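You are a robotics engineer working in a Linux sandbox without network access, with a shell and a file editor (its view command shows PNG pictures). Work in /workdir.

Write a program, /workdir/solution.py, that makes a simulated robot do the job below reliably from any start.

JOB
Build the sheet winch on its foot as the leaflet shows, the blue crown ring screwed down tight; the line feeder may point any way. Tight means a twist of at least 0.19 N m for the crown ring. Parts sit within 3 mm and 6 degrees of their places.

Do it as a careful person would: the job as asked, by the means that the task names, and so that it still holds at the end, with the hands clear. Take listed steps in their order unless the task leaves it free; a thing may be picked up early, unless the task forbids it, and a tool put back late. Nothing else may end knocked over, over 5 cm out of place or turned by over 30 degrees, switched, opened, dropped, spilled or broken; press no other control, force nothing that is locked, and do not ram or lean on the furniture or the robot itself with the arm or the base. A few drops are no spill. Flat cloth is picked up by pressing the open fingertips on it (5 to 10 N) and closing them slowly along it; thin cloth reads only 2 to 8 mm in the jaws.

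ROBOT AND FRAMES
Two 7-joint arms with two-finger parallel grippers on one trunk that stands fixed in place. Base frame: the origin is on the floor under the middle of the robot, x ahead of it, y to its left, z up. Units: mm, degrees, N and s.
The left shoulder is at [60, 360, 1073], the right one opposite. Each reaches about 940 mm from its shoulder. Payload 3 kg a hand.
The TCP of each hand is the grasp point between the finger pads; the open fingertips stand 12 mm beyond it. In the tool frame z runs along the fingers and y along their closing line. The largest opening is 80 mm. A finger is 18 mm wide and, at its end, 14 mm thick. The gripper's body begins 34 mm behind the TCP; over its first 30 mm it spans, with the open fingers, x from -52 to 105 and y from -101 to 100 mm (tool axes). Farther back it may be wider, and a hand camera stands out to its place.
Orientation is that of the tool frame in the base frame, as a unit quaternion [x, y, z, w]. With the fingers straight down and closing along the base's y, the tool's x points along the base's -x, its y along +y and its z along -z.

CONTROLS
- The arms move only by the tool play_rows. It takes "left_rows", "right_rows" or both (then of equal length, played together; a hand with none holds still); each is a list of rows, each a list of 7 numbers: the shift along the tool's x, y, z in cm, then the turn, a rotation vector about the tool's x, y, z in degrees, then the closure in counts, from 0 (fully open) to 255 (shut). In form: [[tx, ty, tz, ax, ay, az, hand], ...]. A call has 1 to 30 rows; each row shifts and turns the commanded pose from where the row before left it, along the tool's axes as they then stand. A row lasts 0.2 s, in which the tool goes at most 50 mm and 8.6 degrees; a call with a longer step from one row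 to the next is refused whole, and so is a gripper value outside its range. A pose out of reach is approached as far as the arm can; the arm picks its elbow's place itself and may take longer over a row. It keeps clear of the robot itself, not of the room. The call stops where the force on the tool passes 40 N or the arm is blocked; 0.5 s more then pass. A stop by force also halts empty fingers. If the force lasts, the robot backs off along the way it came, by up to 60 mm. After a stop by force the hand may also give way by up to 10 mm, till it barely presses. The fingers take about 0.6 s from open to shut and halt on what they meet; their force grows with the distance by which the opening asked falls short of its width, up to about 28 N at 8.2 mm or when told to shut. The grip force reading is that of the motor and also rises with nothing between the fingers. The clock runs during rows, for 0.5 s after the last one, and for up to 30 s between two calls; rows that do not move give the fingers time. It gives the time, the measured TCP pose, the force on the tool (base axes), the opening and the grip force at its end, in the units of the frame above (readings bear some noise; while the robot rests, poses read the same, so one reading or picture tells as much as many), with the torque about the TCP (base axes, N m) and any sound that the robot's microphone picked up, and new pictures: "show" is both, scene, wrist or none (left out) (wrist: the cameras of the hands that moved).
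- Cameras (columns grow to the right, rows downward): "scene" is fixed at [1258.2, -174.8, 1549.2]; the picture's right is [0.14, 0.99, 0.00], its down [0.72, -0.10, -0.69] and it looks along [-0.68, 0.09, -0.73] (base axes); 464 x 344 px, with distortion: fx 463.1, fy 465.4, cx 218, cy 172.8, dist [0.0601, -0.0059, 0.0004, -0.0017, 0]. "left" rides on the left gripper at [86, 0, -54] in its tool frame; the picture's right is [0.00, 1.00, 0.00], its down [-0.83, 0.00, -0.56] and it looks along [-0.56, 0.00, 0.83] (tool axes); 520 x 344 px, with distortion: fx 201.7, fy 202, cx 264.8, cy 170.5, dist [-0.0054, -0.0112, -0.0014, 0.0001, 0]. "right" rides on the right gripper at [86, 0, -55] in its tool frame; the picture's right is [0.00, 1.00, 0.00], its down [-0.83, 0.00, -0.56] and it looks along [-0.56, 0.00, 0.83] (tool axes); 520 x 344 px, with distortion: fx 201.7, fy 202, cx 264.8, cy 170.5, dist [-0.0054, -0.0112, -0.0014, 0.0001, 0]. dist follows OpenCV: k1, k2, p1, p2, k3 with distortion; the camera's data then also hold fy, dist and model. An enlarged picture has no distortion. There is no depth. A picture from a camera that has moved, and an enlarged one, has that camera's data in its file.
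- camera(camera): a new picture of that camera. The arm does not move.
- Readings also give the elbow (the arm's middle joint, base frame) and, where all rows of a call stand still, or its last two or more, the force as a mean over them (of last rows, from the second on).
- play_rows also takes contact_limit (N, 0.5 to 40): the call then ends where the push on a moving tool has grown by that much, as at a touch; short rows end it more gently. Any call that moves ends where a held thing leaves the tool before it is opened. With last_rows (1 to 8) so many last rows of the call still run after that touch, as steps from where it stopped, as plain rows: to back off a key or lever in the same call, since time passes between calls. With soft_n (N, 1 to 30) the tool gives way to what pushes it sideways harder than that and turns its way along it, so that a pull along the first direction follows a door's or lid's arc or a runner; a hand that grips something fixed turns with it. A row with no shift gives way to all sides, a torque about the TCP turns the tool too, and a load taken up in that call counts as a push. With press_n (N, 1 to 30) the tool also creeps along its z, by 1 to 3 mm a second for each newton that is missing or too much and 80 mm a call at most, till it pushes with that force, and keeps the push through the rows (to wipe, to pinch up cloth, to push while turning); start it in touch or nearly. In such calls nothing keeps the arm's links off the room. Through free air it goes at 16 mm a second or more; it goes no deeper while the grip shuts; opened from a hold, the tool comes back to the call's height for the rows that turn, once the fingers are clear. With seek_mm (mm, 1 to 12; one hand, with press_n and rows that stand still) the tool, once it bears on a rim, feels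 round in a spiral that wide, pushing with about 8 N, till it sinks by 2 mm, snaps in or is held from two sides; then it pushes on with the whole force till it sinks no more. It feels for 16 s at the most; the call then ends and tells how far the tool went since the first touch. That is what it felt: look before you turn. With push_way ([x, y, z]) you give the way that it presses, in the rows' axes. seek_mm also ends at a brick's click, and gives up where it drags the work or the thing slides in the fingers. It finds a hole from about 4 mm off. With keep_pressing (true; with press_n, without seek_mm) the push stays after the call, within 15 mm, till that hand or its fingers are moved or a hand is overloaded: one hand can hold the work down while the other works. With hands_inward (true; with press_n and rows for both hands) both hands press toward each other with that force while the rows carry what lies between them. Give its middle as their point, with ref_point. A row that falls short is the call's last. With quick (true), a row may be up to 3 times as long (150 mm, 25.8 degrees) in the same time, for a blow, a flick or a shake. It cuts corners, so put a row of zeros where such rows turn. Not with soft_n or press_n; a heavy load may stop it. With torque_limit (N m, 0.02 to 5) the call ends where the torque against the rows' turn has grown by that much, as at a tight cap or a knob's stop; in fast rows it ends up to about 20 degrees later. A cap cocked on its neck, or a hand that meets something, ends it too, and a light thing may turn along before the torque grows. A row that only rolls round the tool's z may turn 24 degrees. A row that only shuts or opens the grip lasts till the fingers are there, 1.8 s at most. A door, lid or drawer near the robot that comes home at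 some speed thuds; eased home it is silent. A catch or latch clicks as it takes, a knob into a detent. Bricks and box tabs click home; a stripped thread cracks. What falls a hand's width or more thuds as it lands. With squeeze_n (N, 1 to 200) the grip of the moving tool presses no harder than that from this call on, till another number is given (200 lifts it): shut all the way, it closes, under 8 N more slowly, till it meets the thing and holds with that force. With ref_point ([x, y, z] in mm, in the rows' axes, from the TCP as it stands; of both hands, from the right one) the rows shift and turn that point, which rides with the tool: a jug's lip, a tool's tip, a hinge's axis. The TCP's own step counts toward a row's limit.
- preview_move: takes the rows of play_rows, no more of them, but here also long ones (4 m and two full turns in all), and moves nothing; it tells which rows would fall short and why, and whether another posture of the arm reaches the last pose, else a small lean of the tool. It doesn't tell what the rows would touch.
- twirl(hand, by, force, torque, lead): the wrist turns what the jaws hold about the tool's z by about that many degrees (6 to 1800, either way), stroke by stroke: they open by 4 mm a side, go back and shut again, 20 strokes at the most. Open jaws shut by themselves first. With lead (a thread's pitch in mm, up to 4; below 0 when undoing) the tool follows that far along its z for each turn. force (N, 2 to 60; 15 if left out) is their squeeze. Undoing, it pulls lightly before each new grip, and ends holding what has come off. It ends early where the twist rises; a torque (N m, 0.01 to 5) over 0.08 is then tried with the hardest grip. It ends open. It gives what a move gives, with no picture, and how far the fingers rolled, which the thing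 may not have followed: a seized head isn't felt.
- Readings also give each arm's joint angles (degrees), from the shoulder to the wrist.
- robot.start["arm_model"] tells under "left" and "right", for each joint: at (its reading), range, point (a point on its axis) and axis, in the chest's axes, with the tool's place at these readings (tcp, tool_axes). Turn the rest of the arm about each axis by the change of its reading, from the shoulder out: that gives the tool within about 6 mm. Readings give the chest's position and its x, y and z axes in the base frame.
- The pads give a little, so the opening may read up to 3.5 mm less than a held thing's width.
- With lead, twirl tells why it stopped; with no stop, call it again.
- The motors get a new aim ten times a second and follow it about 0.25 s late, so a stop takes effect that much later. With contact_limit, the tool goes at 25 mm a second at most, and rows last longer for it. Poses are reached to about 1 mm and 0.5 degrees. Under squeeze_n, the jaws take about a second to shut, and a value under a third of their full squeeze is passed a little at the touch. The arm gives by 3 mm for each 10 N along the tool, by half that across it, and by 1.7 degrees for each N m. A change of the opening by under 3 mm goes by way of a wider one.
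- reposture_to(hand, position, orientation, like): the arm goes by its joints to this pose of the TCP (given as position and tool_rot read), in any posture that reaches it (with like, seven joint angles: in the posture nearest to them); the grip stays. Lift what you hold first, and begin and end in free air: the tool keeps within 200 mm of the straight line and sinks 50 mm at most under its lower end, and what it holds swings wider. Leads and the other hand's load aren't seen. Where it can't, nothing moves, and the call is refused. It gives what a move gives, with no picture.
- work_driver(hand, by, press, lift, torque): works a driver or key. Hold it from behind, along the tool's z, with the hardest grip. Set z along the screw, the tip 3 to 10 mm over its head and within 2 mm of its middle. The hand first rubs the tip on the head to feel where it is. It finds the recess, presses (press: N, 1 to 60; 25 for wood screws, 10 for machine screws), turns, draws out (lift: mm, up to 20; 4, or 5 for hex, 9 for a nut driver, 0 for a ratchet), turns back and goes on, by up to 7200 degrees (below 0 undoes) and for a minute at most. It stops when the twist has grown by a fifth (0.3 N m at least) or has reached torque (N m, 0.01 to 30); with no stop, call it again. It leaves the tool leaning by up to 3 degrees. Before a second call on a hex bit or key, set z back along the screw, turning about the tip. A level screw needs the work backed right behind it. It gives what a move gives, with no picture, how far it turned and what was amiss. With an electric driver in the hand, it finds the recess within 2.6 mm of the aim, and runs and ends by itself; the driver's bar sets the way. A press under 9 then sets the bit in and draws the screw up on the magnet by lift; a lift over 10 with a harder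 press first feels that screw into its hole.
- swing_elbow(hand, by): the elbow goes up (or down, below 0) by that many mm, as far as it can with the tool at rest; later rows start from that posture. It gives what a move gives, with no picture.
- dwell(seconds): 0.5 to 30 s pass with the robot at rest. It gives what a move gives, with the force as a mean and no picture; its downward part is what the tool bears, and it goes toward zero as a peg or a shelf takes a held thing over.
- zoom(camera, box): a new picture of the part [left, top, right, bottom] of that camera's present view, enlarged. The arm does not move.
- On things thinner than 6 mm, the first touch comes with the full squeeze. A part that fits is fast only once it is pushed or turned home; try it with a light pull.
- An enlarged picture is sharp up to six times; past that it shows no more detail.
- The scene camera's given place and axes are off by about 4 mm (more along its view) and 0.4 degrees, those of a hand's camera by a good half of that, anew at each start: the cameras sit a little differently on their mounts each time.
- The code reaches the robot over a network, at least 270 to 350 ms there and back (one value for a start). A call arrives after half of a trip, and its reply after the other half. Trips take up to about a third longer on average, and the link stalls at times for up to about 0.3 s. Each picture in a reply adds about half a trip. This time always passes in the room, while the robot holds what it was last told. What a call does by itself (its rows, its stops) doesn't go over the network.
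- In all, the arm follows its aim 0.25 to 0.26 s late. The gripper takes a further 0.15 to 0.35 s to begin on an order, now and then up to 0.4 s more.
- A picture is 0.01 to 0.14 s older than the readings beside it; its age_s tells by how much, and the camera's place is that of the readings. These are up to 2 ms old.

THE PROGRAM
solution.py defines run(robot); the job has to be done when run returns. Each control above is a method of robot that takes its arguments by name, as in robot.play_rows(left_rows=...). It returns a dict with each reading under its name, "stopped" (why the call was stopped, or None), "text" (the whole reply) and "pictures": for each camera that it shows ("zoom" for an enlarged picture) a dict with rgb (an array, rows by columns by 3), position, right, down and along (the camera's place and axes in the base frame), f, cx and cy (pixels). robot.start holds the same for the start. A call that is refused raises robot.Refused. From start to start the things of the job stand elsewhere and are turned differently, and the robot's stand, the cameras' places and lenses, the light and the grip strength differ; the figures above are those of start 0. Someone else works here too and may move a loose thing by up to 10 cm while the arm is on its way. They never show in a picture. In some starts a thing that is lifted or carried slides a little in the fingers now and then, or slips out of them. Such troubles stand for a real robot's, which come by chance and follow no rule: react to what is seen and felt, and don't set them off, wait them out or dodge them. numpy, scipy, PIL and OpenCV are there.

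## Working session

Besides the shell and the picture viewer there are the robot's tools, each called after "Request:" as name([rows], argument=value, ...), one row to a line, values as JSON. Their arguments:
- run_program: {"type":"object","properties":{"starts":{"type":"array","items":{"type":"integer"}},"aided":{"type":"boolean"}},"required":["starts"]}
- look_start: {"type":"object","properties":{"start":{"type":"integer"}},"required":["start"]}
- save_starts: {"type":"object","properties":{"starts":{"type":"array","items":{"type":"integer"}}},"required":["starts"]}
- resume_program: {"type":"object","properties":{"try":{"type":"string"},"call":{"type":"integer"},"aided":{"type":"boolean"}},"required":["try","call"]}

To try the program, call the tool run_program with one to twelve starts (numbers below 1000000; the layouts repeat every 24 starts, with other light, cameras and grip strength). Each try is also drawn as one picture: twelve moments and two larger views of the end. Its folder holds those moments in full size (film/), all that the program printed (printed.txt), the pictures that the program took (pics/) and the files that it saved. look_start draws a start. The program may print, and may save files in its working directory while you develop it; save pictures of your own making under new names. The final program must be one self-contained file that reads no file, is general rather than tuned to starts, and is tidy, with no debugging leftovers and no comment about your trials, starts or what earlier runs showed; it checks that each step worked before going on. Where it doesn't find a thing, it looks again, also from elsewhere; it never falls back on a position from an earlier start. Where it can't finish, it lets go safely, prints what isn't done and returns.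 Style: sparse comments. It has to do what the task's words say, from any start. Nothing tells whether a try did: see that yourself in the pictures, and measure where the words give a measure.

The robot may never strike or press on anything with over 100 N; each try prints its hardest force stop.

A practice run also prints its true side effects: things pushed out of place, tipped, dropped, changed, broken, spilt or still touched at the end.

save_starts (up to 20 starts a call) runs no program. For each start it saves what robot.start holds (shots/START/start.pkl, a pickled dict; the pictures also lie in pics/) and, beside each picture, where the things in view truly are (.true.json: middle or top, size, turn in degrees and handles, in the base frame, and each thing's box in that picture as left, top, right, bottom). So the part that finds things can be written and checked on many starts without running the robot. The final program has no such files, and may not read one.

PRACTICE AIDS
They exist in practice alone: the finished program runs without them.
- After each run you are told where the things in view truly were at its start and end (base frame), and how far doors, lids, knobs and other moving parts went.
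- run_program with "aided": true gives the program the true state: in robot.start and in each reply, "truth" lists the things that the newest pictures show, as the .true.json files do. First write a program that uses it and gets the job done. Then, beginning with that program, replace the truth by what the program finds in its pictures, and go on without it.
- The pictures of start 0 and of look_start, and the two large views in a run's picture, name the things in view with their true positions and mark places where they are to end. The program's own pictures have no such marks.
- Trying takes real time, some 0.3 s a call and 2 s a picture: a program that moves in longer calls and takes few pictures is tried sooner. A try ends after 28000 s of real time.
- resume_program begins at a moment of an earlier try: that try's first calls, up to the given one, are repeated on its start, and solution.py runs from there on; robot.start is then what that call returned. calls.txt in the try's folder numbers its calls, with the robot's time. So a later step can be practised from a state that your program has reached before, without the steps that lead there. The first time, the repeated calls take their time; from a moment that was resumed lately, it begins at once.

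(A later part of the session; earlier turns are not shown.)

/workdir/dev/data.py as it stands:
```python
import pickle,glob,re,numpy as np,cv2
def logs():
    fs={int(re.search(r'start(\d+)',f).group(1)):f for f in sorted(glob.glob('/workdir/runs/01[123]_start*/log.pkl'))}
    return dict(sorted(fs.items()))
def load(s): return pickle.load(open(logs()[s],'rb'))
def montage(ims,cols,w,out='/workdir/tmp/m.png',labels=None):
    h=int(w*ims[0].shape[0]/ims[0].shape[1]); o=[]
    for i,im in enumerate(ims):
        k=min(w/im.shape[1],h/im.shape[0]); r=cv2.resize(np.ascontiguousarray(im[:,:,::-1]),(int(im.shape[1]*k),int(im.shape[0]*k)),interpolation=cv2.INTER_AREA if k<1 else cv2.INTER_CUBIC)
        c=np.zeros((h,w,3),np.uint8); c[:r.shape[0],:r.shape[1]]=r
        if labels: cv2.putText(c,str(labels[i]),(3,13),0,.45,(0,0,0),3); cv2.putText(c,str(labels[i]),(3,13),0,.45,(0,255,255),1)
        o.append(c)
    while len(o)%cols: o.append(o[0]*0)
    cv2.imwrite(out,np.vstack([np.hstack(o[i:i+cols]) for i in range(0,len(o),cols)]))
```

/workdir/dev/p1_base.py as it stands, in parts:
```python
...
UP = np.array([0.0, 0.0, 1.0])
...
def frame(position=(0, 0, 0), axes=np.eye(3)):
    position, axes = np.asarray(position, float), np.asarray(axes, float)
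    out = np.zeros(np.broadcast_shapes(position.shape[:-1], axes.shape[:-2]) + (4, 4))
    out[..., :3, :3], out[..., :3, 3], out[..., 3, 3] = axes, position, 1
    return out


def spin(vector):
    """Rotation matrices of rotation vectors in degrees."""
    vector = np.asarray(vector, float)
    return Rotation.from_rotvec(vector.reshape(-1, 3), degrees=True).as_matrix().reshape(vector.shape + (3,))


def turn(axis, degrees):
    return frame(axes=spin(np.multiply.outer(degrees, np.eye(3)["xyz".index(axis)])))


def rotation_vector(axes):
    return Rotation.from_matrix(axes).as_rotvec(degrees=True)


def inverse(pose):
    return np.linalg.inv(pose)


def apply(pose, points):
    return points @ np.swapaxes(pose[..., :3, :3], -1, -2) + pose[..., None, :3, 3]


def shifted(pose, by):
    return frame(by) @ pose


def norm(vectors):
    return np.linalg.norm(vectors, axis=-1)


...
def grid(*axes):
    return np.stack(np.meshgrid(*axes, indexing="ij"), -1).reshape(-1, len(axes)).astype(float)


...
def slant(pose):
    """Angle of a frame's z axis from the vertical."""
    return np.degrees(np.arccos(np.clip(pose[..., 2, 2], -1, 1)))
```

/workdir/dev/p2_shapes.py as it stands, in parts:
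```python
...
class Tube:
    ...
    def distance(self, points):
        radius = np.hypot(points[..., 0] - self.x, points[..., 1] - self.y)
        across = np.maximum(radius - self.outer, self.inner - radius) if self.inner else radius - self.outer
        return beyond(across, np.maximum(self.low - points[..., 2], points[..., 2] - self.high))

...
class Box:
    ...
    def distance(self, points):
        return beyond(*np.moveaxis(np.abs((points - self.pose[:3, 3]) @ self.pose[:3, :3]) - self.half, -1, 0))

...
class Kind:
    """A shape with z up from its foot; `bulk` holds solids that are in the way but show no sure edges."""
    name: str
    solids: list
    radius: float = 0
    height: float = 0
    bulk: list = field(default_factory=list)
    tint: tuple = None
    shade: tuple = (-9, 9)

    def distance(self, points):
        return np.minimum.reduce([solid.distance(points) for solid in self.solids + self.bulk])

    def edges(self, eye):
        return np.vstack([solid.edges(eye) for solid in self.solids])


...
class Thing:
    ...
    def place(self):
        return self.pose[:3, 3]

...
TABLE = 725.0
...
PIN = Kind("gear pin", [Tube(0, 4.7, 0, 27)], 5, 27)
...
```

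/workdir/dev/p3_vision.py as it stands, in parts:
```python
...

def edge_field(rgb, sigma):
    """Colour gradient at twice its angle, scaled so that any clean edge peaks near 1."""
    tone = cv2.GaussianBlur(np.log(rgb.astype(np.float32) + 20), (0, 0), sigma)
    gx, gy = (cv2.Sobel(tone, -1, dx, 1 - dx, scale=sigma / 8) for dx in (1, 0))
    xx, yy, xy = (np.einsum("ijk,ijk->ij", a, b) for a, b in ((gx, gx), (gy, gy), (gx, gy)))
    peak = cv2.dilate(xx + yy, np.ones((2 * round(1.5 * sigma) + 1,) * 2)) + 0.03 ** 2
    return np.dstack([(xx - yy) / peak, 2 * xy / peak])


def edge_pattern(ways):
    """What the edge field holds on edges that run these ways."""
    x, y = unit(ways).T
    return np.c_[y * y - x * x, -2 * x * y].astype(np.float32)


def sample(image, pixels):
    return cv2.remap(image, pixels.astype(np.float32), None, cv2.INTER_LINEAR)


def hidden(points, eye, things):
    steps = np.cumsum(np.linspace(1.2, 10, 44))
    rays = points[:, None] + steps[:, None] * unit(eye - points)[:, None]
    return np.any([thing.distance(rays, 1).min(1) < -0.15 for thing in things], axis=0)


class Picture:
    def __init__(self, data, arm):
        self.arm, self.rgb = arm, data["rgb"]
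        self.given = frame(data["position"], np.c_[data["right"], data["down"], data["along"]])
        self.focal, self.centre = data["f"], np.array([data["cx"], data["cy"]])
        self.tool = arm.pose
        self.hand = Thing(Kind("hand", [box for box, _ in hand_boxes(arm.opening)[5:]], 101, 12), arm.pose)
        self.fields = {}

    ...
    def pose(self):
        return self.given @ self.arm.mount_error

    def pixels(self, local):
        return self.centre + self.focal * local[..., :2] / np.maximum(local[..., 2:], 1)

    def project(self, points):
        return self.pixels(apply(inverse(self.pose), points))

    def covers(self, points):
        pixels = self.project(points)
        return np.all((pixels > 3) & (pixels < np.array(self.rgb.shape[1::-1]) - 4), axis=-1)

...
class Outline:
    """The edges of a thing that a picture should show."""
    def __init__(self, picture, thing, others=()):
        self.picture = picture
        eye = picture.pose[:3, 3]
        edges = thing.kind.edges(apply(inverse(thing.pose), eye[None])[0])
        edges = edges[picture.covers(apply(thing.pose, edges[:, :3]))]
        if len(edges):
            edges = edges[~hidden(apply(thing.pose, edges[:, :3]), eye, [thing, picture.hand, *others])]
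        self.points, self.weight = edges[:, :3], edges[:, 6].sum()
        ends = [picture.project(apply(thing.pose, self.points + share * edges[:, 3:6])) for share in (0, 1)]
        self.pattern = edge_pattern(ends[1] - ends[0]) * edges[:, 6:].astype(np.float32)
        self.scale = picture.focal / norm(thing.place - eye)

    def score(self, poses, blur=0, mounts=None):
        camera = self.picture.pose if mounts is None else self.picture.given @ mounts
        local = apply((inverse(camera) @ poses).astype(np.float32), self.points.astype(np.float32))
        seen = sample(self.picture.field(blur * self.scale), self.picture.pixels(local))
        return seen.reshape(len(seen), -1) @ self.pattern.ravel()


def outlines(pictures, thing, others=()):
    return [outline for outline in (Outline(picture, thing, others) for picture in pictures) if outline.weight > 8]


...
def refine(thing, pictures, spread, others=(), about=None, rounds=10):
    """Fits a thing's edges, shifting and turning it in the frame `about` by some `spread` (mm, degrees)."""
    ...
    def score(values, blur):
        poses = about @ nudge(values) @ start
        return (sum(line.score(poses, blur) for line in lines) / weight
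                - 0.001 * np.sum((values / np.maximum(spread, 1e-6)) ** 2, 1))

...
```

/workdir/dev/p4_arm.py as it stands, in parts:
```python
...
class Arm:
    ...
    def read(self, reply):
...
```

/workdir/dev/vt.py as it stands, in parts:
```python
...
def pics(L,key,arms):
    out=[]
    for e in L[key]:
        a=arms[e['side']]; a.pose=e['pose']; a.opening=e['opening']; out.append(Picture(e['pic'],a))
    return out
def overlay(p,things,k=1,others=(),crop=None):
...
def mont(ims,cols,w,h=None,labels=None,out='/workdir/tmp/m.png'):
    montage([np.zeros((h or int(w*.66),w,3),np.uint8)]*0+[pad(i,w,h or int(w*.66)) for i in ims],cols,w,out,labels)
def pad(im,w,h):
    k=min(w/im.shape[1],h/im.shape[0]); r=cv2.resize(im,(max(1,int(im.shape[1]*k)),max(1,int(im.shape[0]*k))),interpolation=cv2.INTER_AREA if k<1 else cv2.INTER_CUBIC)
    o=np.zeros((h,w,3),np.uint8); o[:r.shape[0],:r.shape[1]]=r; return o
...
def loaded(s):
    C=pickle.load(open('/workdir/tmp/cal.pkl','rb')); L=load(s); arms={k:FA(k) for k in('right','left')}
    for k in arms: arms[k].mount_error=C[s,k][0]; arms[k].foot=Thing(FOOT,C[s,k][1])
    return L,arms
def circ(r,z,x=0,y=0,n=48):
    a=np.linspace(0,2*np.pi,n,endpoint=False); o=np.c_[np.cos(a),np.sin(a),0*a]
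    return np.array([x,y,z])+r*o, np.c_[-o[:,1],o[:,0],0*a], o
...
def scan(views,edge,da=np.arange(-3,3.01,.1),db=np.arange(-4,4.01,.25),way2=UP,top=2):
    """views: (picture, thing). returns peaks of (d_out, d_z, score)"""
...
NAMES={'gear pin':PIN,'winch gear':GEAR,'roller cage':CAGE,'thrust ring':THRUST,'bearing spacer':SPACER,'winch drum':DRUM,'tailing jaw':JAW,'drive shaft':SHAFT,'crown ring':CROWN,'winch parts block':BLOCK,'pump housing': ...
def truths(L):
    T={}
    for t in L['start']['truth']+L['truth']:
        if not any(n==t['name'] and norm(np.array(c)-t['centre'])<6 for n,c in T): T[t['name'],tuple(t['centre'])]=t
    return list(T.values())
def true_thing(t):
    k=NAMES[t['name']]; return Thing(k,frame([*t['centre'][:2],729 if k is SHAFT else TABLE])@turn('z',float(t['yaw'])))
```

View /workdir/tmp/m.png

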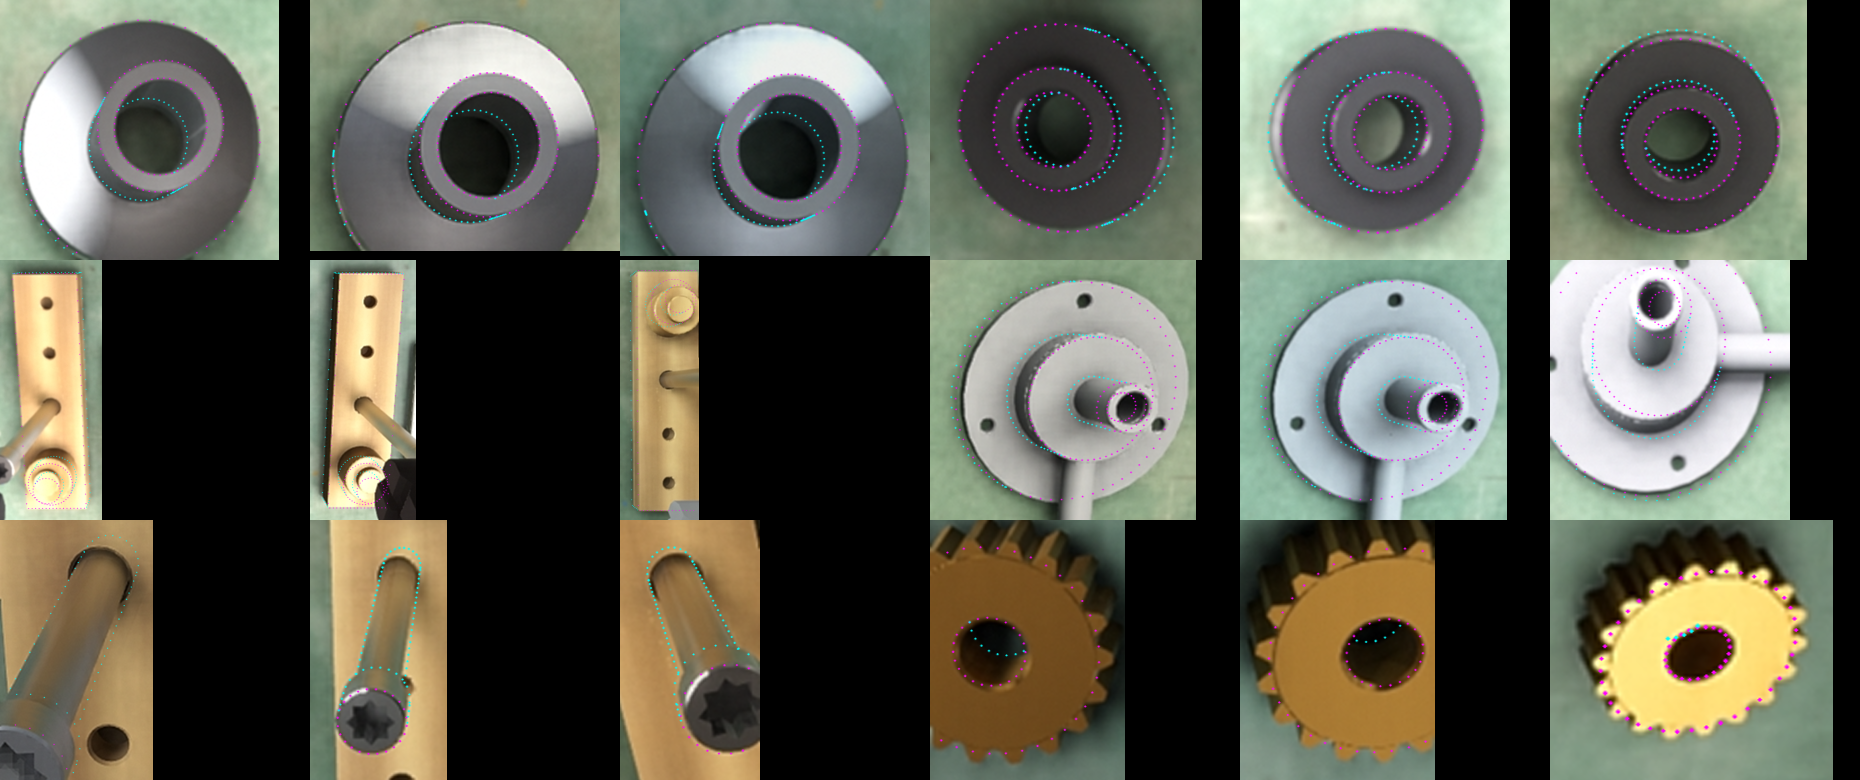

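```bash
cd /workdir; python - <<'E'
s=open('dev/p2_shapes.py').read()
a=s.index('PIN = ')
s=s[:a]+'''PIN = Kind("gear pin", [Tube(0, 4.5, 0, 27)], 5, 27, face=(2, 27))
GEAR = Kind("gear", [Tube(5.6, 18.5, 0, 14)], 19, 14, face=(11, 14))
THRUST = Kind("thrust ring", [Tube(13.4, 25, 0, 8)], 25, 8, face=(19, 8))
CAGE = Kind("roller cage", [Tube(14, 19.2, 0, 22)], 20, 22, face=(16.5, 22))
SPACER = Kind("bearing spacer", [Tube(13.5, 18.5, 0, 10)], 18.5, 10, face=(16, 10))
DRUM = Kind("drum", [Tube(0, 62, 0, 27), Tube(20.3, 28.1, 44, 80)], 63, 80, [Tube(0, 50, 20, 35), Tube(0, 38, 20, 42)], (24, 80))
JAW = Kind("tailing jaw", [Tube(13.6, 38, 0, 18), Tube(13.6, 21.7, 18, 26.7)], 38, 27, face=(30, 18))
FEEDER = Kind("line feeder", [Tube(13.5, 21, 0, 8), Box((20, 47), (-6, 6), (2, 8)), Box((43, 47), (-6, 6), (-23, 2))], 47, 8, face=(17, 8))
SHAFT = Kind("drive shaft", [Tube(0, 7, 0, 126), Tube(0, 10.2, 126, 140)], 10.5, 140, face=(8.5, 140))
CROWN = Kind("crown ring", [Tube(13.5, 23.1, 0, 18)], 24, 18, face=(18, 18))
FOOT = Kind("foot", [Box((-94.5, 94.5), (-84.4, 84.4), (0, 10.5)), Tube(0, 61.7, 11.5, 22), Tube(0, 13, 41, 147),
                     Tube(8.1, 11.9, 147, 148.2), *[Tube(0, 6.2, 21.9, 22, x) for x in (-37, 37)]], 95, 148,
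            [Tube(0, 16, 22, 41), *[Tube(0, 9, 0, 18, x, y) for x, y in grid([-81, 81], [-70, 70])]], (52, 22))
BLOCK = Kind("parts block", [Box((-110, 110), (-28, 28), (0, 19)), Tube(0, 21, 19, 37, 83), Tube(0, 12, 37, 47, 83)], 110, 47, face=(18, 19))
PUMP = Kind("pump housing", [Tube(0, 62, 0, 6), Tube(0, 33, 6, 32), Tube(7, 11, 32, 58)], 85, 58, [Tube(0, 85, 0, 28)], (22, 32))
LEAN = turn("x", 56.0)
LEAFLET = Kind("leaflet", [Box((-210, 210), (0, 320), (-3, 0), LEAN)], 600, 2000,
               [Box((-210, 210), (0, 320), (-100, -2), LEAN)], (0, 0))
'''
s=s.replace("    tint: tuple = None\n","    face: tuple = None\n    tint: tuple = None\n")
open('dev/p2_shapes.py','w').write(s)
s=open('dev/p3_vision.py').read()
s+='''

def colour(thing, pictures, others=()):
    """Log ratios red to green and blue to green of the top face, and its log brightness against the surroundings."""
    angles = np.linspace(0, 2 * np.pi, 24, endpoint=False)
    circle = np.c_[np.cos(angles), np.sin(angles), 0 * angles]
    face = apply(thing.pose, thing.kind.face[0] * circle + thing.kind.face[1] * UP)
    around = np.vstack([(thing.kind.radius + gap) * circle for gap in (12, 25, 40)]) + [*thing.place[:2], TABLE]
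    found = []
    for picture in pictures:
        shown = picture.covers(face)
        if shown.sum() > 8:
            shown &= ~hidden(face + UP, picture.pose[:3, 3], [thing, picture.hand, *others])
        if shown.sum() > 8 and picture.covers(around).any():
            own, table = (np.median(np.log(sample(picture.rgb, picture.project(points)[None])[0] + 10.0), axis=0)
                          for points in (face[shown], around[picture.covers(around)]))
            found.append([own[0] - own[1], own[2] - own[1], own.mean() - table.mean()])
    return np.median(found, axis=0) if found else np.full(3, 9.0)


class Overhead:
    """The edges in several views, laid over each other on level planes with cells of 2 mm."""

    def __init__(self, pictures, centre, half):
        self.corner, self.size = np.array(centre[:2]) - half, half
        self.views, self.planes = {}, {}
        for picture in pictures:
            ground = inverse(picture.pose) @ frame([*self.corner - 0.5, TABLE])
            warp = picture.lens @ ground[:3, [0, 1, 3]]
            layers = np.dstack([picture.rgb, np.pad(np.full(np.array(picture.rgb.shape[:2]) - 6, 1, np.uint8), 3)])
            layers = cv2.warpPerspective(layers, warp, (2 * half, 2 * half), borderMode=cv2.BORDER_REPLICATE,
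                                         flags=cv2.INTER_LINEAR | cv2.WARP_INVERSE_MAP)
            left, top, width, height = cv2.boundingRect(layers[..., 3].copy())
            if min(width, height) > 8:
                window = np.s_[top:top + height, left:left + width]
                field = np.zeros((2 * half, 2 * half, 3), np.float32)
                field[window] = np.dstack([edge_field(layers[window][..., :3], 1.0), np.ones((height, width))])
                field[window] *= layers[window][..., 3:]
                eye = tuple(picture.pose[:3, 3].round())
                self.views[eye] = self.views.get(eye, 0) + cv2.resize(field, (half, half), interpolation=cv2.INTER_AREA)
        for field in self.views.values():
            field /= np.maximum(field[..., 2:], 1)

    def plane(self, z):
        z = 3 * round(z / 3)
        if z not in self.planes:
            total = np.zeros((self.size, self.size, 3), np.float32)
            for eye, field in self.views.items():
                scale = (eye[2] - TABLE) / (eye[2] - z)
                warp = np.c_[scale * np.eye(2), (1 - scale) * (eye[:2] - self.corner) / 2]
                total += cv2.warpAffine(field, warp, total.shape[:2], flags=cv2.INTER_LINEAR | cv2.WARP_INVERSE_MAP)
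            self.planes[z] = [total[..., i] / (total[..., 2] + 0.5) for i in (0, 1)]
        return self.planes[z]

    def search(self, kind, rests, count):
        """The best places for a kind of thing that lies in one of these poses, shifted along the table."""
        best, which = np.zeros((self.size, self.size), np.float32), np.zeros((self.size, self.size), int)
        for index, rest in enumerate(rests):
            edges = kind.edges(apply(inverse(rest), 9000 * UP[None])[0])
            points = apply(rest, edges[:, :3])
            keep = np.flatnonzero((edges[:, 6] == 1) & (points[:, 2] < TABLE + (160 if kind in (FOOT, SHAFT) else 85)))
            keep = keep[::1 + len(keep) // 70]
            total = np.zeros_like(best)
            for point, pattern in zip(points[keep], edge_pattern(edges[keep, 3:6] @ rest[:2, :3].T)):
                shift = np.round(point[1::-1] / 2).astype(int)
                source, target = (tuple(slice(max(s, 0), max(self.size + min(s, 0), 0)) for s in way) for way in (shift, -shift))
                for plane, share in zip(self.plane(point[2]), pattern):
                    total[target] += plane[source] * (share / len(keep))
            which[total > best] = index
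            best = np.maximum(best, total)
        peaks = np.argwhere((best == cv2.dilate(best, np.ones((9, 9)))) & (best > 0.03))
        peaks = peaks[np.argsort(-best[tuple(peaks.T)])[:count]]
        return [Thing(kind, shifted(rests[which[row, column]], [*self.corner + 2 * np.array([column, row]), 0]),
                      float(best[row, column])) for row, column in peaks]
'''
s=s.replace('''        self.focal, self.centre = data["f"], np.array([data["cx"], data["cy"]])
''','''        self.lens = np.array([[data["f"], 0, data["cx"]], [0, data["f"], data["cy"]], [0, 0, 1]])
''').replace("return self.centre + self.focal * local","return self.lens[:2, 2] + self.lens[0, 0] * local").replace("picture.focal /","picture.lens[0, 0] /")
open('dev/p3_vision.py','w').write(s)
E
cat > dev/t10.py <<'E'
exec(open('/workdir/dev/vt.py').read())
R={}
for s in logs():
    L,arms=loaded(s); P=pics(L,'survey',arms); t0=time.time()
    O=Overhead(P,(650,0),520); t1=time.time()
    T=[t for t in truths(L) if t['name'] in NAMES]
    for k in (PIN,GEAR,THRUST,CAGE,SPACER,DRUM,JAW,SHAFT,CROWN,FOOT):
        tr=[true_thing(t) for t in T if NAMES[t['name']] is k] if k is not FOOT else [arms['right'].foot]
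        c=O.search(k,[frame([0,0,729 if k is SHAFT else TABLE])@turn('z',a) for a in ([0.] if k is not FOOT else [0.,90.])],30)
        ok=[min([norm(x.place[:2]-t.place[:2]) for t in tr]+[99])<4 for x in c]
        r=R.setdefault(k.name,dict(rank=[],sc=[],fs=[],col=[]))
        r['rank']+=[i for i,o in enumerate(ok) if o]+[99]*(len(tr)-sum(ok)); r['sc']+=[x.match for x,o in zip(c,ok) if o]; r['fs'].append(max(x.match for x,o in zip(c,ok) if not o))
        r['col']+=[colour(t,P) for t in tr]
print(t1-t0,time.time()-t1)
for n,r in R.items():
    c=np.array(r['col']); print(n,'rank',r['rank'],'\n    score %.2f..%.2f false %.2f..%.2f'%(min(r['sc']),max(r['sc']),min(r['fs']),max(r['fs'])),'col',c.min(0),c.max(0))
E
python dev/t10.py
```

```text
0.9519767761230469 1.1450080871582031
gear pin rank [0, 2, 2, 20, 9, 99, 0, 2, 2, 99, 1, 9, 2, 7, 2, 99, 3, 8, 2, 5, 0, 10, 3, 4, 0, 3, 2, 4] 
    score 0.16..0.37 false 0.23..0.38 col [-0.06 -0.05 -0.58] [0.06 0.03 0.76]
gear rank [4, 99, 1, 3, 1, 2, 1, 2, 1, 2, 0, 1, 1, 2, 1, 2, 0, 2, 1, 2, 1, 2, 1, 2, 1, 3, 1, 5] 
    score 0.18..0.29 false 0.25..0.36 col [ 0.14 -0.84 -0.9 ] [ 0.44 -0.39  0.45]
thrust ring rank [0, 0, 0, 0, 0, 5, 0, 0, 0, 0, 0, 0, 0, 0] 
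    score 0.19..0.45 false 0.24..0.32 col [-0.04 -0.11  0.23] [0.02 0.01 0.84]
roller cage rank [2, 99, 1, 2, 1, 3, 1, 2, 1, 3, 1, 3, 4, 99, 1, 99, 2, 3, 1, 3, 3, 6, 0, 2, 1, 2, 1, 2] 
    score 0.18..0.26 false 0.22..0.33 col [-0.11 -0.02 -0.9 ] [0.03 0.08 0.02]
bearing spacer rank [0, 0, 0, 0, 0, 0, 0, 0, 0, 0, 0, 0, 0, 0] 
    score 0.35..0.44 false 0.20..0.26 col [ 0.79 -0.13 -0.32] [ 1.33 -0.03  0.01]
drum rank [0, 0, 0, 0, 0, 0, 0, 0, 0, 0, 0, 0, 0, 0] 
    score 0.25..0.37 false 0.09..0.15 col [-0.1  -0.02 -0.08] [0.06 0.09 0.44]
tailing jaw rank [0, 0, 0, 0, 0, 0, 0, 0, 0, 0, 0, 0, 0, 0] 
    score 0.27..0.32 false 0.17..0.23 col [-0.1  -0.03 -0.82] [ 0.03  0.1  -0.28]
drive shaft rank [9, 3, 1, 99, 16, 99, 7, 99, 7, 2, 99, 99, 4, 7] 
    score 0.12..0.18 false 0.16..0.28 col [-0.09 -0.07 -1.31] [9. 9. 9.]
crown ring rank [0, 0, 0, 0, 0, 0, 0, 0, 0, 0, 0, 0, 0, 0] 
    score 0.33..0.43 false 0.23..0.27 col [-0.72  0.22 -0.14] [-0.35  0.53  0.21]
foot rank [0, 0, 0, 0, 0, 0, 0, 0, 0, 0, 0, 0, 0, 0] 
    score 0.28..0.36 false 0.10..0.15 col [ 0.23 -0.79 -0.45] [ 0.4  -0.57  0.29]
```

```bash
cd /workdir; cat > dev/t11.py <<'E'
exec(open('/workdir/dev/vt.py').read())
ims=[];lab=[]
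for s in logs():
    L,arms=loaded(s); P=pics(L,'survey',arms)
    O=Overhead(P,(650,0),520)
    T=[t for t in truths(L) if t['name'] in NAMES]
    for k in (PIN,GEAR,CAGE):
        tr=[true_thing(t) for t in T if NAMES[t['name']] is k]
        c=O.search(k,[frame([0,0,TABLE])],15)
        for t in tr:
            if min(norm(x.place-t.place) for x in c)>4:
                for p in P:
                    q=t.place[None]+[0,0,k.height]
                    if p.covers(q)[0]:
                        u,v=p.project(q)[0].astype(int); im=np.pad(p.rgb,((40,40),(40,40),(0,0)))[v:v+80,u:u+80]; ims.append(im); lab.append('%d %s %d,%d'%(s,k.name[-4:],*t.place[:2]))
mont(ims,9,190,190,lab)
E
python dev/t11.py
```

```text
(no output)
```

View /workdir/tmp/m.png

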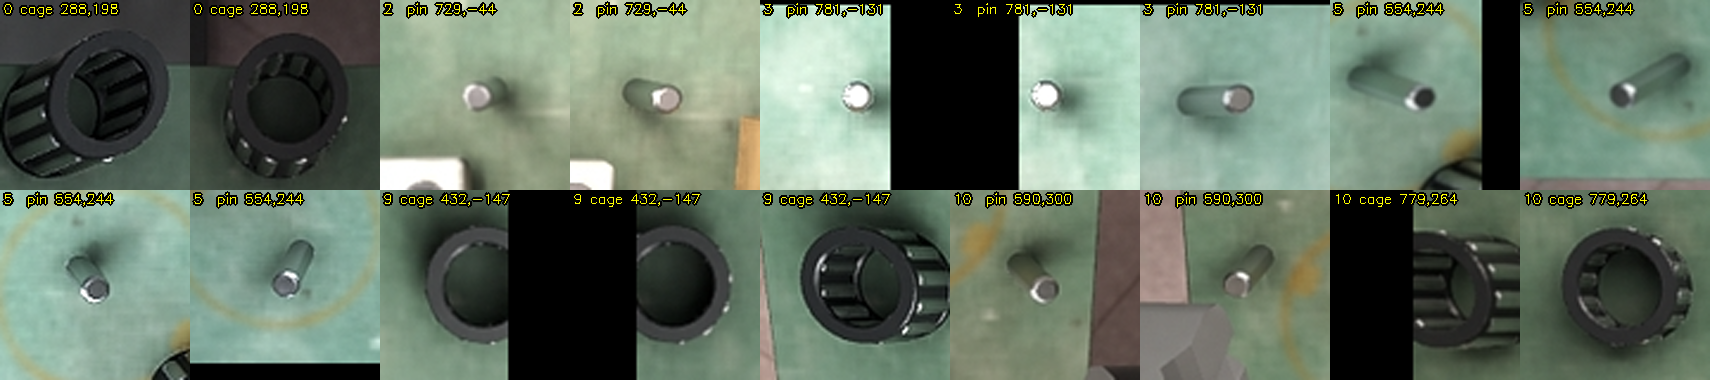

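```bash
cd /workdir; python - <<'E'
s=open('dev/p3_vision.py').read()
s=s.replace('''    tone = cv2.GaussianBlur(np.log(rgb.astype(np.float32) + 20), (0, 0), sigma)
''','''    tone = cv2.GaussianBlur(cv2.transform(np.log(rgb.astype(np.float32) + 20), CONTRASTS), (0, 0), sigma)
''').replace('''def edge_field(''','''CONTRASTS = np.array([[0.5, 0.7, 0.4], [4, -4, 0], [1, 1, -2]])


def edge_field(''',1).replace("+ 0.03 ** 2","+ FLOOR ** 2").replace("CONTRASTS = ","FLOOR = 0.05\nCONTRASTS = ",1)
s=s.replace('''            keep = keep[::1 + len(keep) // 70]
''','''            keep = keep[~hidden(points[keep], 9000 * UP, [Thing(kind, rest)])]
            keep = keep[::1 + len(keep) // 70]
''')
open('dev/p3_vision.py','w').write(s)
s=open('dev/t10.py').read()
s=s.replace("R={}","R={}\nif len(sys.argv)>1: FLOOR=float(sys.argv[1]); CONTRASTS[1]*=float(sys.argv[2])/4").replace("'\\n    score","' score").replace(",'col',c.min(0),c.max(0))",")").replace("'rank',r['rank']","'rank',sorted(r['rank'])[-8:]").replace("(PIN,GEAR,THRUST,CAGE,SPACER,DRUM,JAW,SHAFT,CROWN,FOOT)","(PIN,GEAR,THRUST,CAGE,SHAFT)")
s=s.replace("        ok=[","        big=[arms['right'].foot]+[true_thing(t) for t in T if NAMES[t['name']] in (BLOCK,DRUM,JAW,CROWN,SPACER,PUMP,FEEDER)]\n        c=[x for x in c if k is SHAFT or min(b.distance(np.array([[*x.place[:2],730]]),30)[0]-14*(b.kind.radius<50) for b in big)>2]\n        ok=[").replace("],30)\n        big","],60)\n        big").replace("max(x.match for x,o in zip(c,ok) if not o)","max([0]+[x.match for x,o in zip(c,ok) if not o])")
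open('dev/t10.py','w').write(s)
E
(python dev/t10.py 0.05 4 > tmp/o1 & python dev/t10.py 0.03 4 > tmp/o2; wait; python dev/t10.py 0.07 7 > tmp/o3 & python dev/t10.py 0.04 2 > tmp/o4; wait); tail -n 5 tmp/o[1-4]
```

```text
==> tmp/o1 <==
gear pin rank [5, 6, 6, 7, 7, 8, 9, 10]  score 0.19..0.38 false 0.22..0.45
gear rank [1, 1, 1, 1, 1, 1, 1, 1]  score 0.27..0.38 false 0.18..0.26
thrust ring rank [0, 0, 0, 0, 0, 0, 0, 99]  score 0.30..0.45 false 0.19..0.24
roller cage rank [1, 1, 1, 1, 1, 1, 1, 1]  score 0.19..0.32 false 0.16..0.20
drive shaft rank [0, 0, 1, 2, 45, 99, 99, 99]  score 0.12..0.36 false 0.24..0.35

==> tmp/o2 <==
gear pin rank [6, 6, 6, 7, 8, 9, 9, 15]  score 0.19..0.38 false 0.22..0.47
gear rank [1, 1, 1, 1, 1, 1, 1, 1]  score 0.27..0.38 false 0.19..0.27
thrust ring rank [0, 0, 0, 0, 0, 0, 0, 99]  score 0.30..0.46 false 0.21..0.25
roller cage rank [1, 1, 1, 1, 1, 1, 1, 1]  score 0.20..0.33 false 0.16..0.20
drive shaft rank [0, 0, 1, 2, 48, 99, 99, 99]  score 0.12..0.37 false 0.25..0.35

==> tmp/o3 <==
gear pin rank [3, 3, 4, 4, 4, 4, 5, 6]  score 0.22..0.39 false 0.21..0.45
gear rank [1, 1, 1, 1, 1, 1, 1, 1]  score 0.28..0.37 false 0.18..0.24
thrust ring rank [0, 0, 0, 0, 0, 0, 0, 99]  score 0.30..0.46 false 0.18..0.23
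roller cage rank [1, 1, 1, 1, 1, 1, 1, 1]  score 0.21..0.36 false 0.16..0.22
drive shaft rank [0, 0, 1, 1, 40, 99, 99, 99]  score 0.13..0.36 false 0.24..0.33

==> tmp/o4 <==
gear pin rank [8, 8, 9, 14, 17, 20, 20, 22]  score 0.15..0.37 false 0.23..0.46
gear rank [1, 1, 1, 1, 1, 1, 1, 2]  score 0.26..0.37 false 0.18..0.27
thrust ring rank [0, 0, 0, 0, 0, 0, 0, 99]  score 0.30..0.45 false 0.19..0.24
roller cage rank [1, 1, 1, 1, 1, 1, 1, 99]  score 0.20..0.29 false 0.16..0.19
drive shaft rank [1, 1, 2, 2, 50, 99, 99, 99]  score 0.12..0.36 false 0.24..0.38
```

```bash
cd /workdir; python - <<'E'
s=open('dev/p3_vision.py').read()
s=s.replace("FLOOR = 0.05\n","").replace("FLOOR ** 2","0.06 ** 2").replace("[4, -4, 0]","[6, -6, 0]")
s+='''

def standing(yaws=(0,), z=TABLE):
    return frame([0, 0, z]) @ turn("z", np.array(yaws, float))


def ring_rests():
    """Poses of the feeder's ring, level or tipped, at the heights where it may lie."""
    tips = [[0, 0, 0]] + [[tip * np.cos(way), tip * np.sin(way), 0] for tip, count in ((20, 8), (36, 12))
                          for way in np.arange(count) * 2 * np.pi / count]
    return [frame([0, 0, TABLE + z], spin(tip)) @ frame(-8 * UP) for tip in tips for z in range(8, 50, 6)
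            if z > 5 + 0.33 * norm(np.array(tip))]


def fit_feeder(ring, pictures, others, rounds=10):
    """Finds the arm and the leg that belong to a ring, either way up."""
    ring = refine(Thing(FEEDER_RING, ring.pose), pictures, [2, 2, 3, 7, 7, 0], others, rounds=rounds)
    fits = []
    for face in (np.eye(4), frame(8 * UP) @ turn("x", 180.0)):
        poses = ring.pose @ turn("z", np.arange(0, 360, 6.0)) @ face
        bar = Kind("bar", FEEDER.solids[1:2], 47, 8)
        scores = np.zeros(len(poses))
        for first in range(0, len(poses), 5):
            for line in outlines(pictures, Thing(bar, poses[first + 2]), [ring]):
                scores[first:first + 5] += line.score(poses[first:first + 5], 1)
        fits.append(refine(Thing(FEEDER, poses[scores.argmax()]), pictures, [1, 1, 1, 3, 3, 4], others, rounds=rounds))
    return max(fits, key=lambda fit: fit.match)
'''
open('dev/p3_vision.py','w').write(s)
s=open('dev/p2_shapes.py').read()
s=s.replace('SHAFT = ','FEEDER_RING = Kind("feeder ring", FEEDER.solids[:1], 21, 8, face=(17, 8))\nSHAFT = ').replace('LEAN = turn("x", 56.0)','LEAN = turn("x", 62.0)').replace("(0, 320)","(0, 297)")
open('dev/p2_shapes.py','w').write(s)
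E
cat > dev/t12.py <<'E'
exec(open('/workdir/dev/vt.py').read())
ims=[];lab=[];F={}
for s in logs():
    L,arms=loaded(s); P=pics(L,'survey',arms); t0=time.time()
    O=Overhead(P,(650,0),520); T=truths(L); foot=arms['right'].foot
    known=[foot]+[true_thing(t) for t in T if t['name'] in NAMES and t['name']!='line feeder']
    tf=[t for t in T if t['name']=='line feeder'][0]
    c=O.search(FEEDER_RING,ring_rests(),30); t1=time.time()
    ring=np.array([[17*np.cos(a),17*np.sin(a),6] for a in np.arange(12)*np.pi/6])
    c=[x for x in c if min(np.sort(k.distance(apply(x.pose,ring),9))[2] for k in known)>-1 and all(norm((x.place-k.place)[:2])>12 for k in known)][:3]
    fs=[fit_feeder(x,P,known,6) for x in c]; t2=time.time()
    f=max(fs,key=lambda f:f.match); Q=pics(L,'feeder',arms); g=fit_feeder(Thing(FEEDER,f.pose if f.pose[2,2]>0 else f.pose@frame(8*UP)@turn('x',180.)),Q,known)
    d=lambda f:'%s t%d y%d m%.2f'%(apply(f.pose,np.array([[13,0,-7.5]]))[0].round(),slant(f.pose),np.degrees(np.arctan2(f.pose[1,0],f.pose[0,0])),f.match)
    print(s,tf['centre'],tf['tilt'],tf['yaw'],'|',np.array([x.match for x in c]),np.array([x.match for x in fs]),d(f),'|',d(g),'%.1f %.1f'%(t1-t0,t2-t1))
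    F[s]=g.pose; ims+=[overlay(p,[g],2,known,30) for p in Q[:2]]; lab+=[s,s]
pickle.dump(F,open('/workdir/tmp/feed.pkl','wb'))
mont(ims,7,265,240,lab)
E
python dev/t12.py
```

```text
0 [614.0, -164.0, 730.0] 20 -171.0 | [0.33 0.17 0.17] [0.5  0.26 0.31] [ 613. -162.  730.] t19 y-172 m0.50 | [ 612. -162.  730.] t19 y-170 m0.53 6.6 7.0
2 [339.0, -107.0, 730.0] 20 -79.0 | [0.35 0.2  0.19] [0.55 0.32 0.36] [ 339. -107.  731.] t20 y-78 m0.55 | [ 339. -107.  730.] t19 y-79 m0.54 6.1 5.5
3 [440.0, 96.0, 730.0] 20 -85.0 | [0.31 0.21 0.18] [0.61 0.29 0.28] [439. 104. 752.] t159 y-84 m0.61 | [440.  96. 730.] t18 y-84 m0.61 5.5 5.7
4 [643.0, 215.0, 730.0] 20 -89.0 | [0.37 0.19 0.19] [0.5  0.22 0.25] [642. 215. 729.] t18 y-89 m0.50 | [642. 215. 730.] t18 y-88 m0.62 6.0 6.2
5 [620.0, -8.0, 740.0] 180 104.0 | [0.32 0.21 0.16] [0.49 0.29 0.24] [620.  -9. 741.] t178 y102 m0.49 | [620.  -8. 742.] t178 y102 m0.49 6.2 6.2
6 [545.0, 264.0, 732.0] 24 14.0 | [0.22 0.21 0.2 ] [0.36 0.27 0.28] [543. 263. 734.] t22 y14 m0.36 | [545. 264. 731.] t22 y13 m0.47 6.9 6.1
9 [687.0, -50.0, 747.0] 149 -13.0 | [0.28 0.17 0.16] [0.43 0.29 0.18] [687. -50. 748.] t149 y-11 m0.43 | [687. -49. 747.] t150 y-13 m0.42 6.5 6.3
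10 [572.0, -310.0, 730.0] 20 63.0 | [0.2  0.18 0.17] [0.37 0.28 0.19] [ 572. -310.  730.] t18 y62 m0.37 | [ 571. -310.  730.] t19 y63 m0.60 7.0 6.2
11 [473.0, 141.0, 730.0] 20 -53.0 | [0.33 0.21 0.18] [0.57 0.23 0.28] [473. 141. 731.] t19 y-52 m0.57 | [473. 142. 730.] t18 y-52 m0.55 6.5 6.1
13 [464.0, -104.0, 739.0] 4 159.0 | [0.33 0.17 0.17] [0.58 0.3  0.31] [ 464. -103.  740.] t4 y159 m0.58 | [ 464. -103.  738.] t3 y158 m0.53 6.2 5.7
15 [833.0, 52.0, 736.0] 9 50.0 | [0.29 0.19 0.16] [0.53 0.24 0.16] [833.  50. 734.] t6 y49 m0.53 | [833.  51. 735.] t7 y49 m0.43 6.8 6.6
16 [721.0, -68.0, 739.0] 36 128.0 | [0.29 0.2  0.19] [0.51 0.32 0.34] [721. -68. 738.] t34 y128 m0.51 | [721. -69. 739.] t35 y128 m0.56 6.3 5.7
17 [603.0, -49.0, 744.0] 24 -63.0 | [0.25 0.2  0.19] [0.45 0.28 0.27] [603. -48. 745.] t23 y-63 m0.45 | [602. -48. 744.] t23 y-63 m0.43 5.8 5.9
19 [658.0, 139.0, 747.0] 11 -64.0 | [0.28 0.2  0.19] [0.55 0.24 0.23] [656. 143. 771.] t167 y-64 m0.55 | [657. 139. 747.] t10 y-64 m0.56 6.5 6.2
```

View /workdir/tmp/m.png

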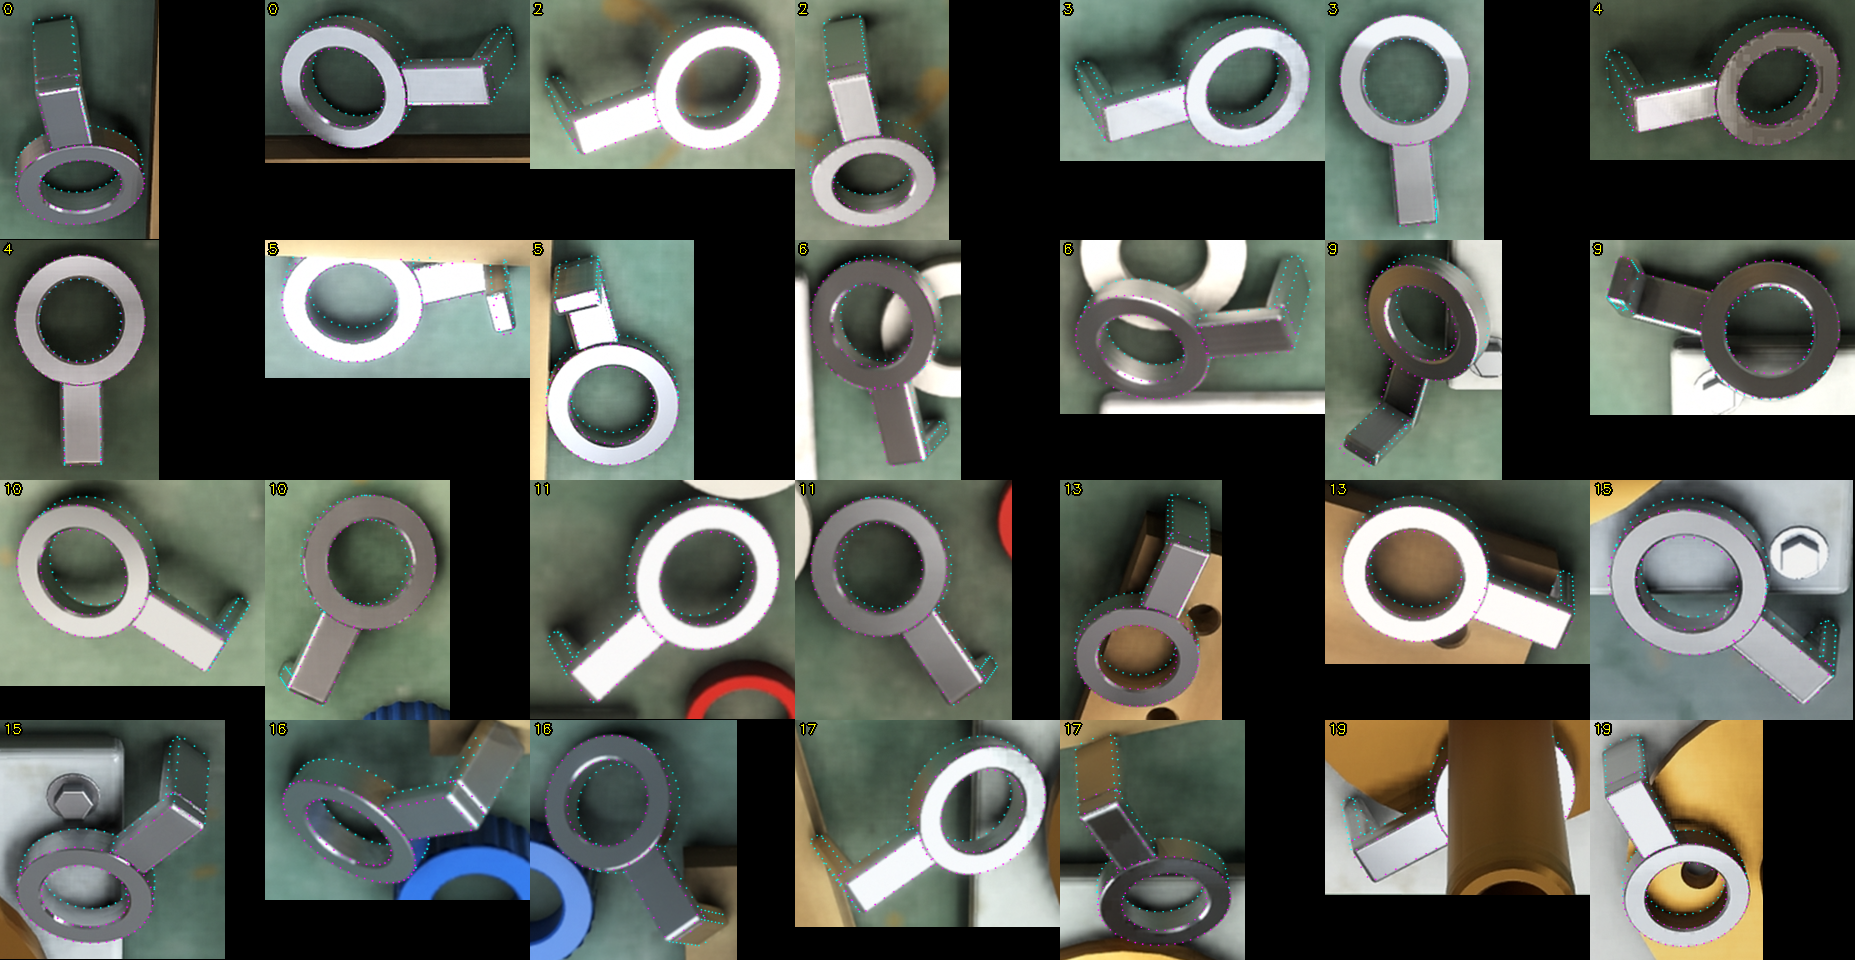

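```bash
cd /workdir
cat > dev/t13.py <<'E'
exec(open('/workdir/dev/vt.py').read())
F=pickle.load(open('/workdir/tmp/feed.pkl','rb')); V=[]; W=[]; ims=[];lab=[]; VL=[]; VB=[]
for s in logs():
    L,arms=loaded(s); (V if F[s][2,2]>0 else W).extend((p,Thing(FEEDER,F[s])) for p in pics(L,'feeder',arms))
    P=pics(L,'survey',arms); O=Overhead(P,(650,0),520); T=truths(L); foot=arms['right'].foot; fy=rotation_vector(foot.pose[:3,:3])[2]
    c=O.search(LEAFLET,standing(fy+grid([0,180],np.arange(-9,9.1,1.5)).sum(1)),12)
    c=[x for x in c if -380<apply(inverse(x.pose),foot.place[None])[0,1]<-120][:4]
    r=[refine(x,P,[8,3,0,0,0,1],about=x.pose) for x in c]; b=max(r,key=lambda x:x.match)
    tl=[t for t in T if t['name']=='leaflet']; tb=[t for t in T if 'block' in t['name']][0]
    yaw=lambda t:round(np.degrees(np.arctan2(t.pose[1,0],t.pose[0,0])),1)
    cb=O.search(BLOCK,standing(np.arange(0,360,3)),3)
    print(s,[(t['centre'][:2],t['yaw']) for t in tl],np.array([x.match for x in c]),np.array([x.match for x in r]),apply(b.pose,np.array([[0,96,0]]))[0,:2].round(),yaw(b),'|',tb['centre'][:2],tb['yaw'],cb[0].place[:2],yaw(cb[0]),np.array([x.match for x in cb]))
    VL+=[(p,b) for p in P]; VB+=[(p,true_thing(tb)) for p in pics(L,'calib',arms)]
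    if s in(13,15): ims+=[overlay(p,[b]) for p in sorted(P,key=lambda p:-Outline(p,b).weight)[:3]]
print('outer top',scan(V,circ(21,8),top=1),'inner',scan(V,circ(13.5,8),top=1),'outer low',scan(V,circ(21,0),da=np.array([0,.01]),top=3),'inner low',scan(V,circ(13.5,0),da=np.array([0,.01]),top=3))
print('arm',scan(V,line([22,6,8],[47,6,8],[0,1,0]),top=1),scan(V,line([22,-6,8],[47,-6,8],[0,-1,0]),top=1),'end',scan(V,line([47,-6,8],[47,6,8],[1,0,0])),'leg end',scan(V,line([47,-6,-23],[47,6,-23],[1,0,0]),da=np.array([0,.01])))
print('flipped arm',scan(W,line([22,6,2],[43,6,2],[0,1,0]),top=1),scan(W,line([22,-6,2],[43,-6,2],[0,-1,0]),top=1),'leg',scan(W,line([47,-6,-23],[47,6,-23],[1,0,0])),scan(W,line([43,-6,-23],[43,6,-23],[-1,0,0])))
for r,z in((21,37),(12,47)): print('peg',scan(VB,circ(r,z,83),db=np.arange(-8,8,.5)),'x',scan(VB,circ(r,z,83),way2=[1,0,0],top=1))
mont(ims,3,560)
E
python dev/t13.py
```

```text
0 [([528.0, 355.0], 3.0)] [0.36 0.36 0.35 0.35] [0.44 0.43 0.43 0.43] [ 494. -288.] 179.9 | [610.0, -110.0] 0.0 [ 610. -108.] 0.0 [0.27 0.25 0.17]
2 [([658.0, 374.0], -1.0)] [0.39 0.35 0.34 0.34] [0.66 0.45 0.44 0.43] [657. 375.] -0.8 | [610.0, -110.0] 0.0 [ 598. -110.] 0.0 [0.26 0.23 0.16]
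3 [([620.0, 351.0], 3.0)] [0.37 0.36 0.36 0.36] [0.78 0.46 0.48 0.46] [619. 352.] 3.5 | [623.0, -130.0] 9.0 [ 610. -132.] 9.0 [0.23 0.22 0.16]
4 [([676.0, 367.0], -2.0)] [0.39 0.3  0.29 0.29] [0.63 0.57 0.37 0.38] [675. 369.] -1.7 | [604.0, -109.0] 0.0 [ 590. -110.] 0.0 [0.23 0.21 0.15]
5 [([1062.0, 45.0], -90.0)] [0.36 0.33 0.32 0.31] [0.67 0.32 0.3  0.29] [1061.   44.] -90.2 | [573.0, -57.0] -92.0 [574. -46.] -93.0 [0.22 0.21 0.18]
6 [([606.0, 439.0], -4.0)] [0.38 0.33 0.33 0.33] [0.77 0.29 0.32 0.3 ] [606. 443.] -4.4 | [561.0, 17.0] 0.0 [560.  18.] 0.0 [0.24 0.22 0.15]
9 [([550.0, 367.0], -5.0)] [0.35 0.35 0.35 0.35] [0.42 0.42 0.43 0.39] [ 788. -290.] 180.0 | [610.0, -110.0] 0.0 [ 596. -110.] 0.0 [0.25 0.23 0.16]Traceback (most recent call last):
  File "/workdir/dev/t13.py", line 8, in <module>
    r=[refine(x,P,[8,3,0,0,0,1],about=x.pose) for x in c]; b=max(r,key=lambda x:x.match)
                                                             ~~~^^^^^^^^^^^^^^^^^^^^^^^^
ValueError: max() iterable argument is empty
```

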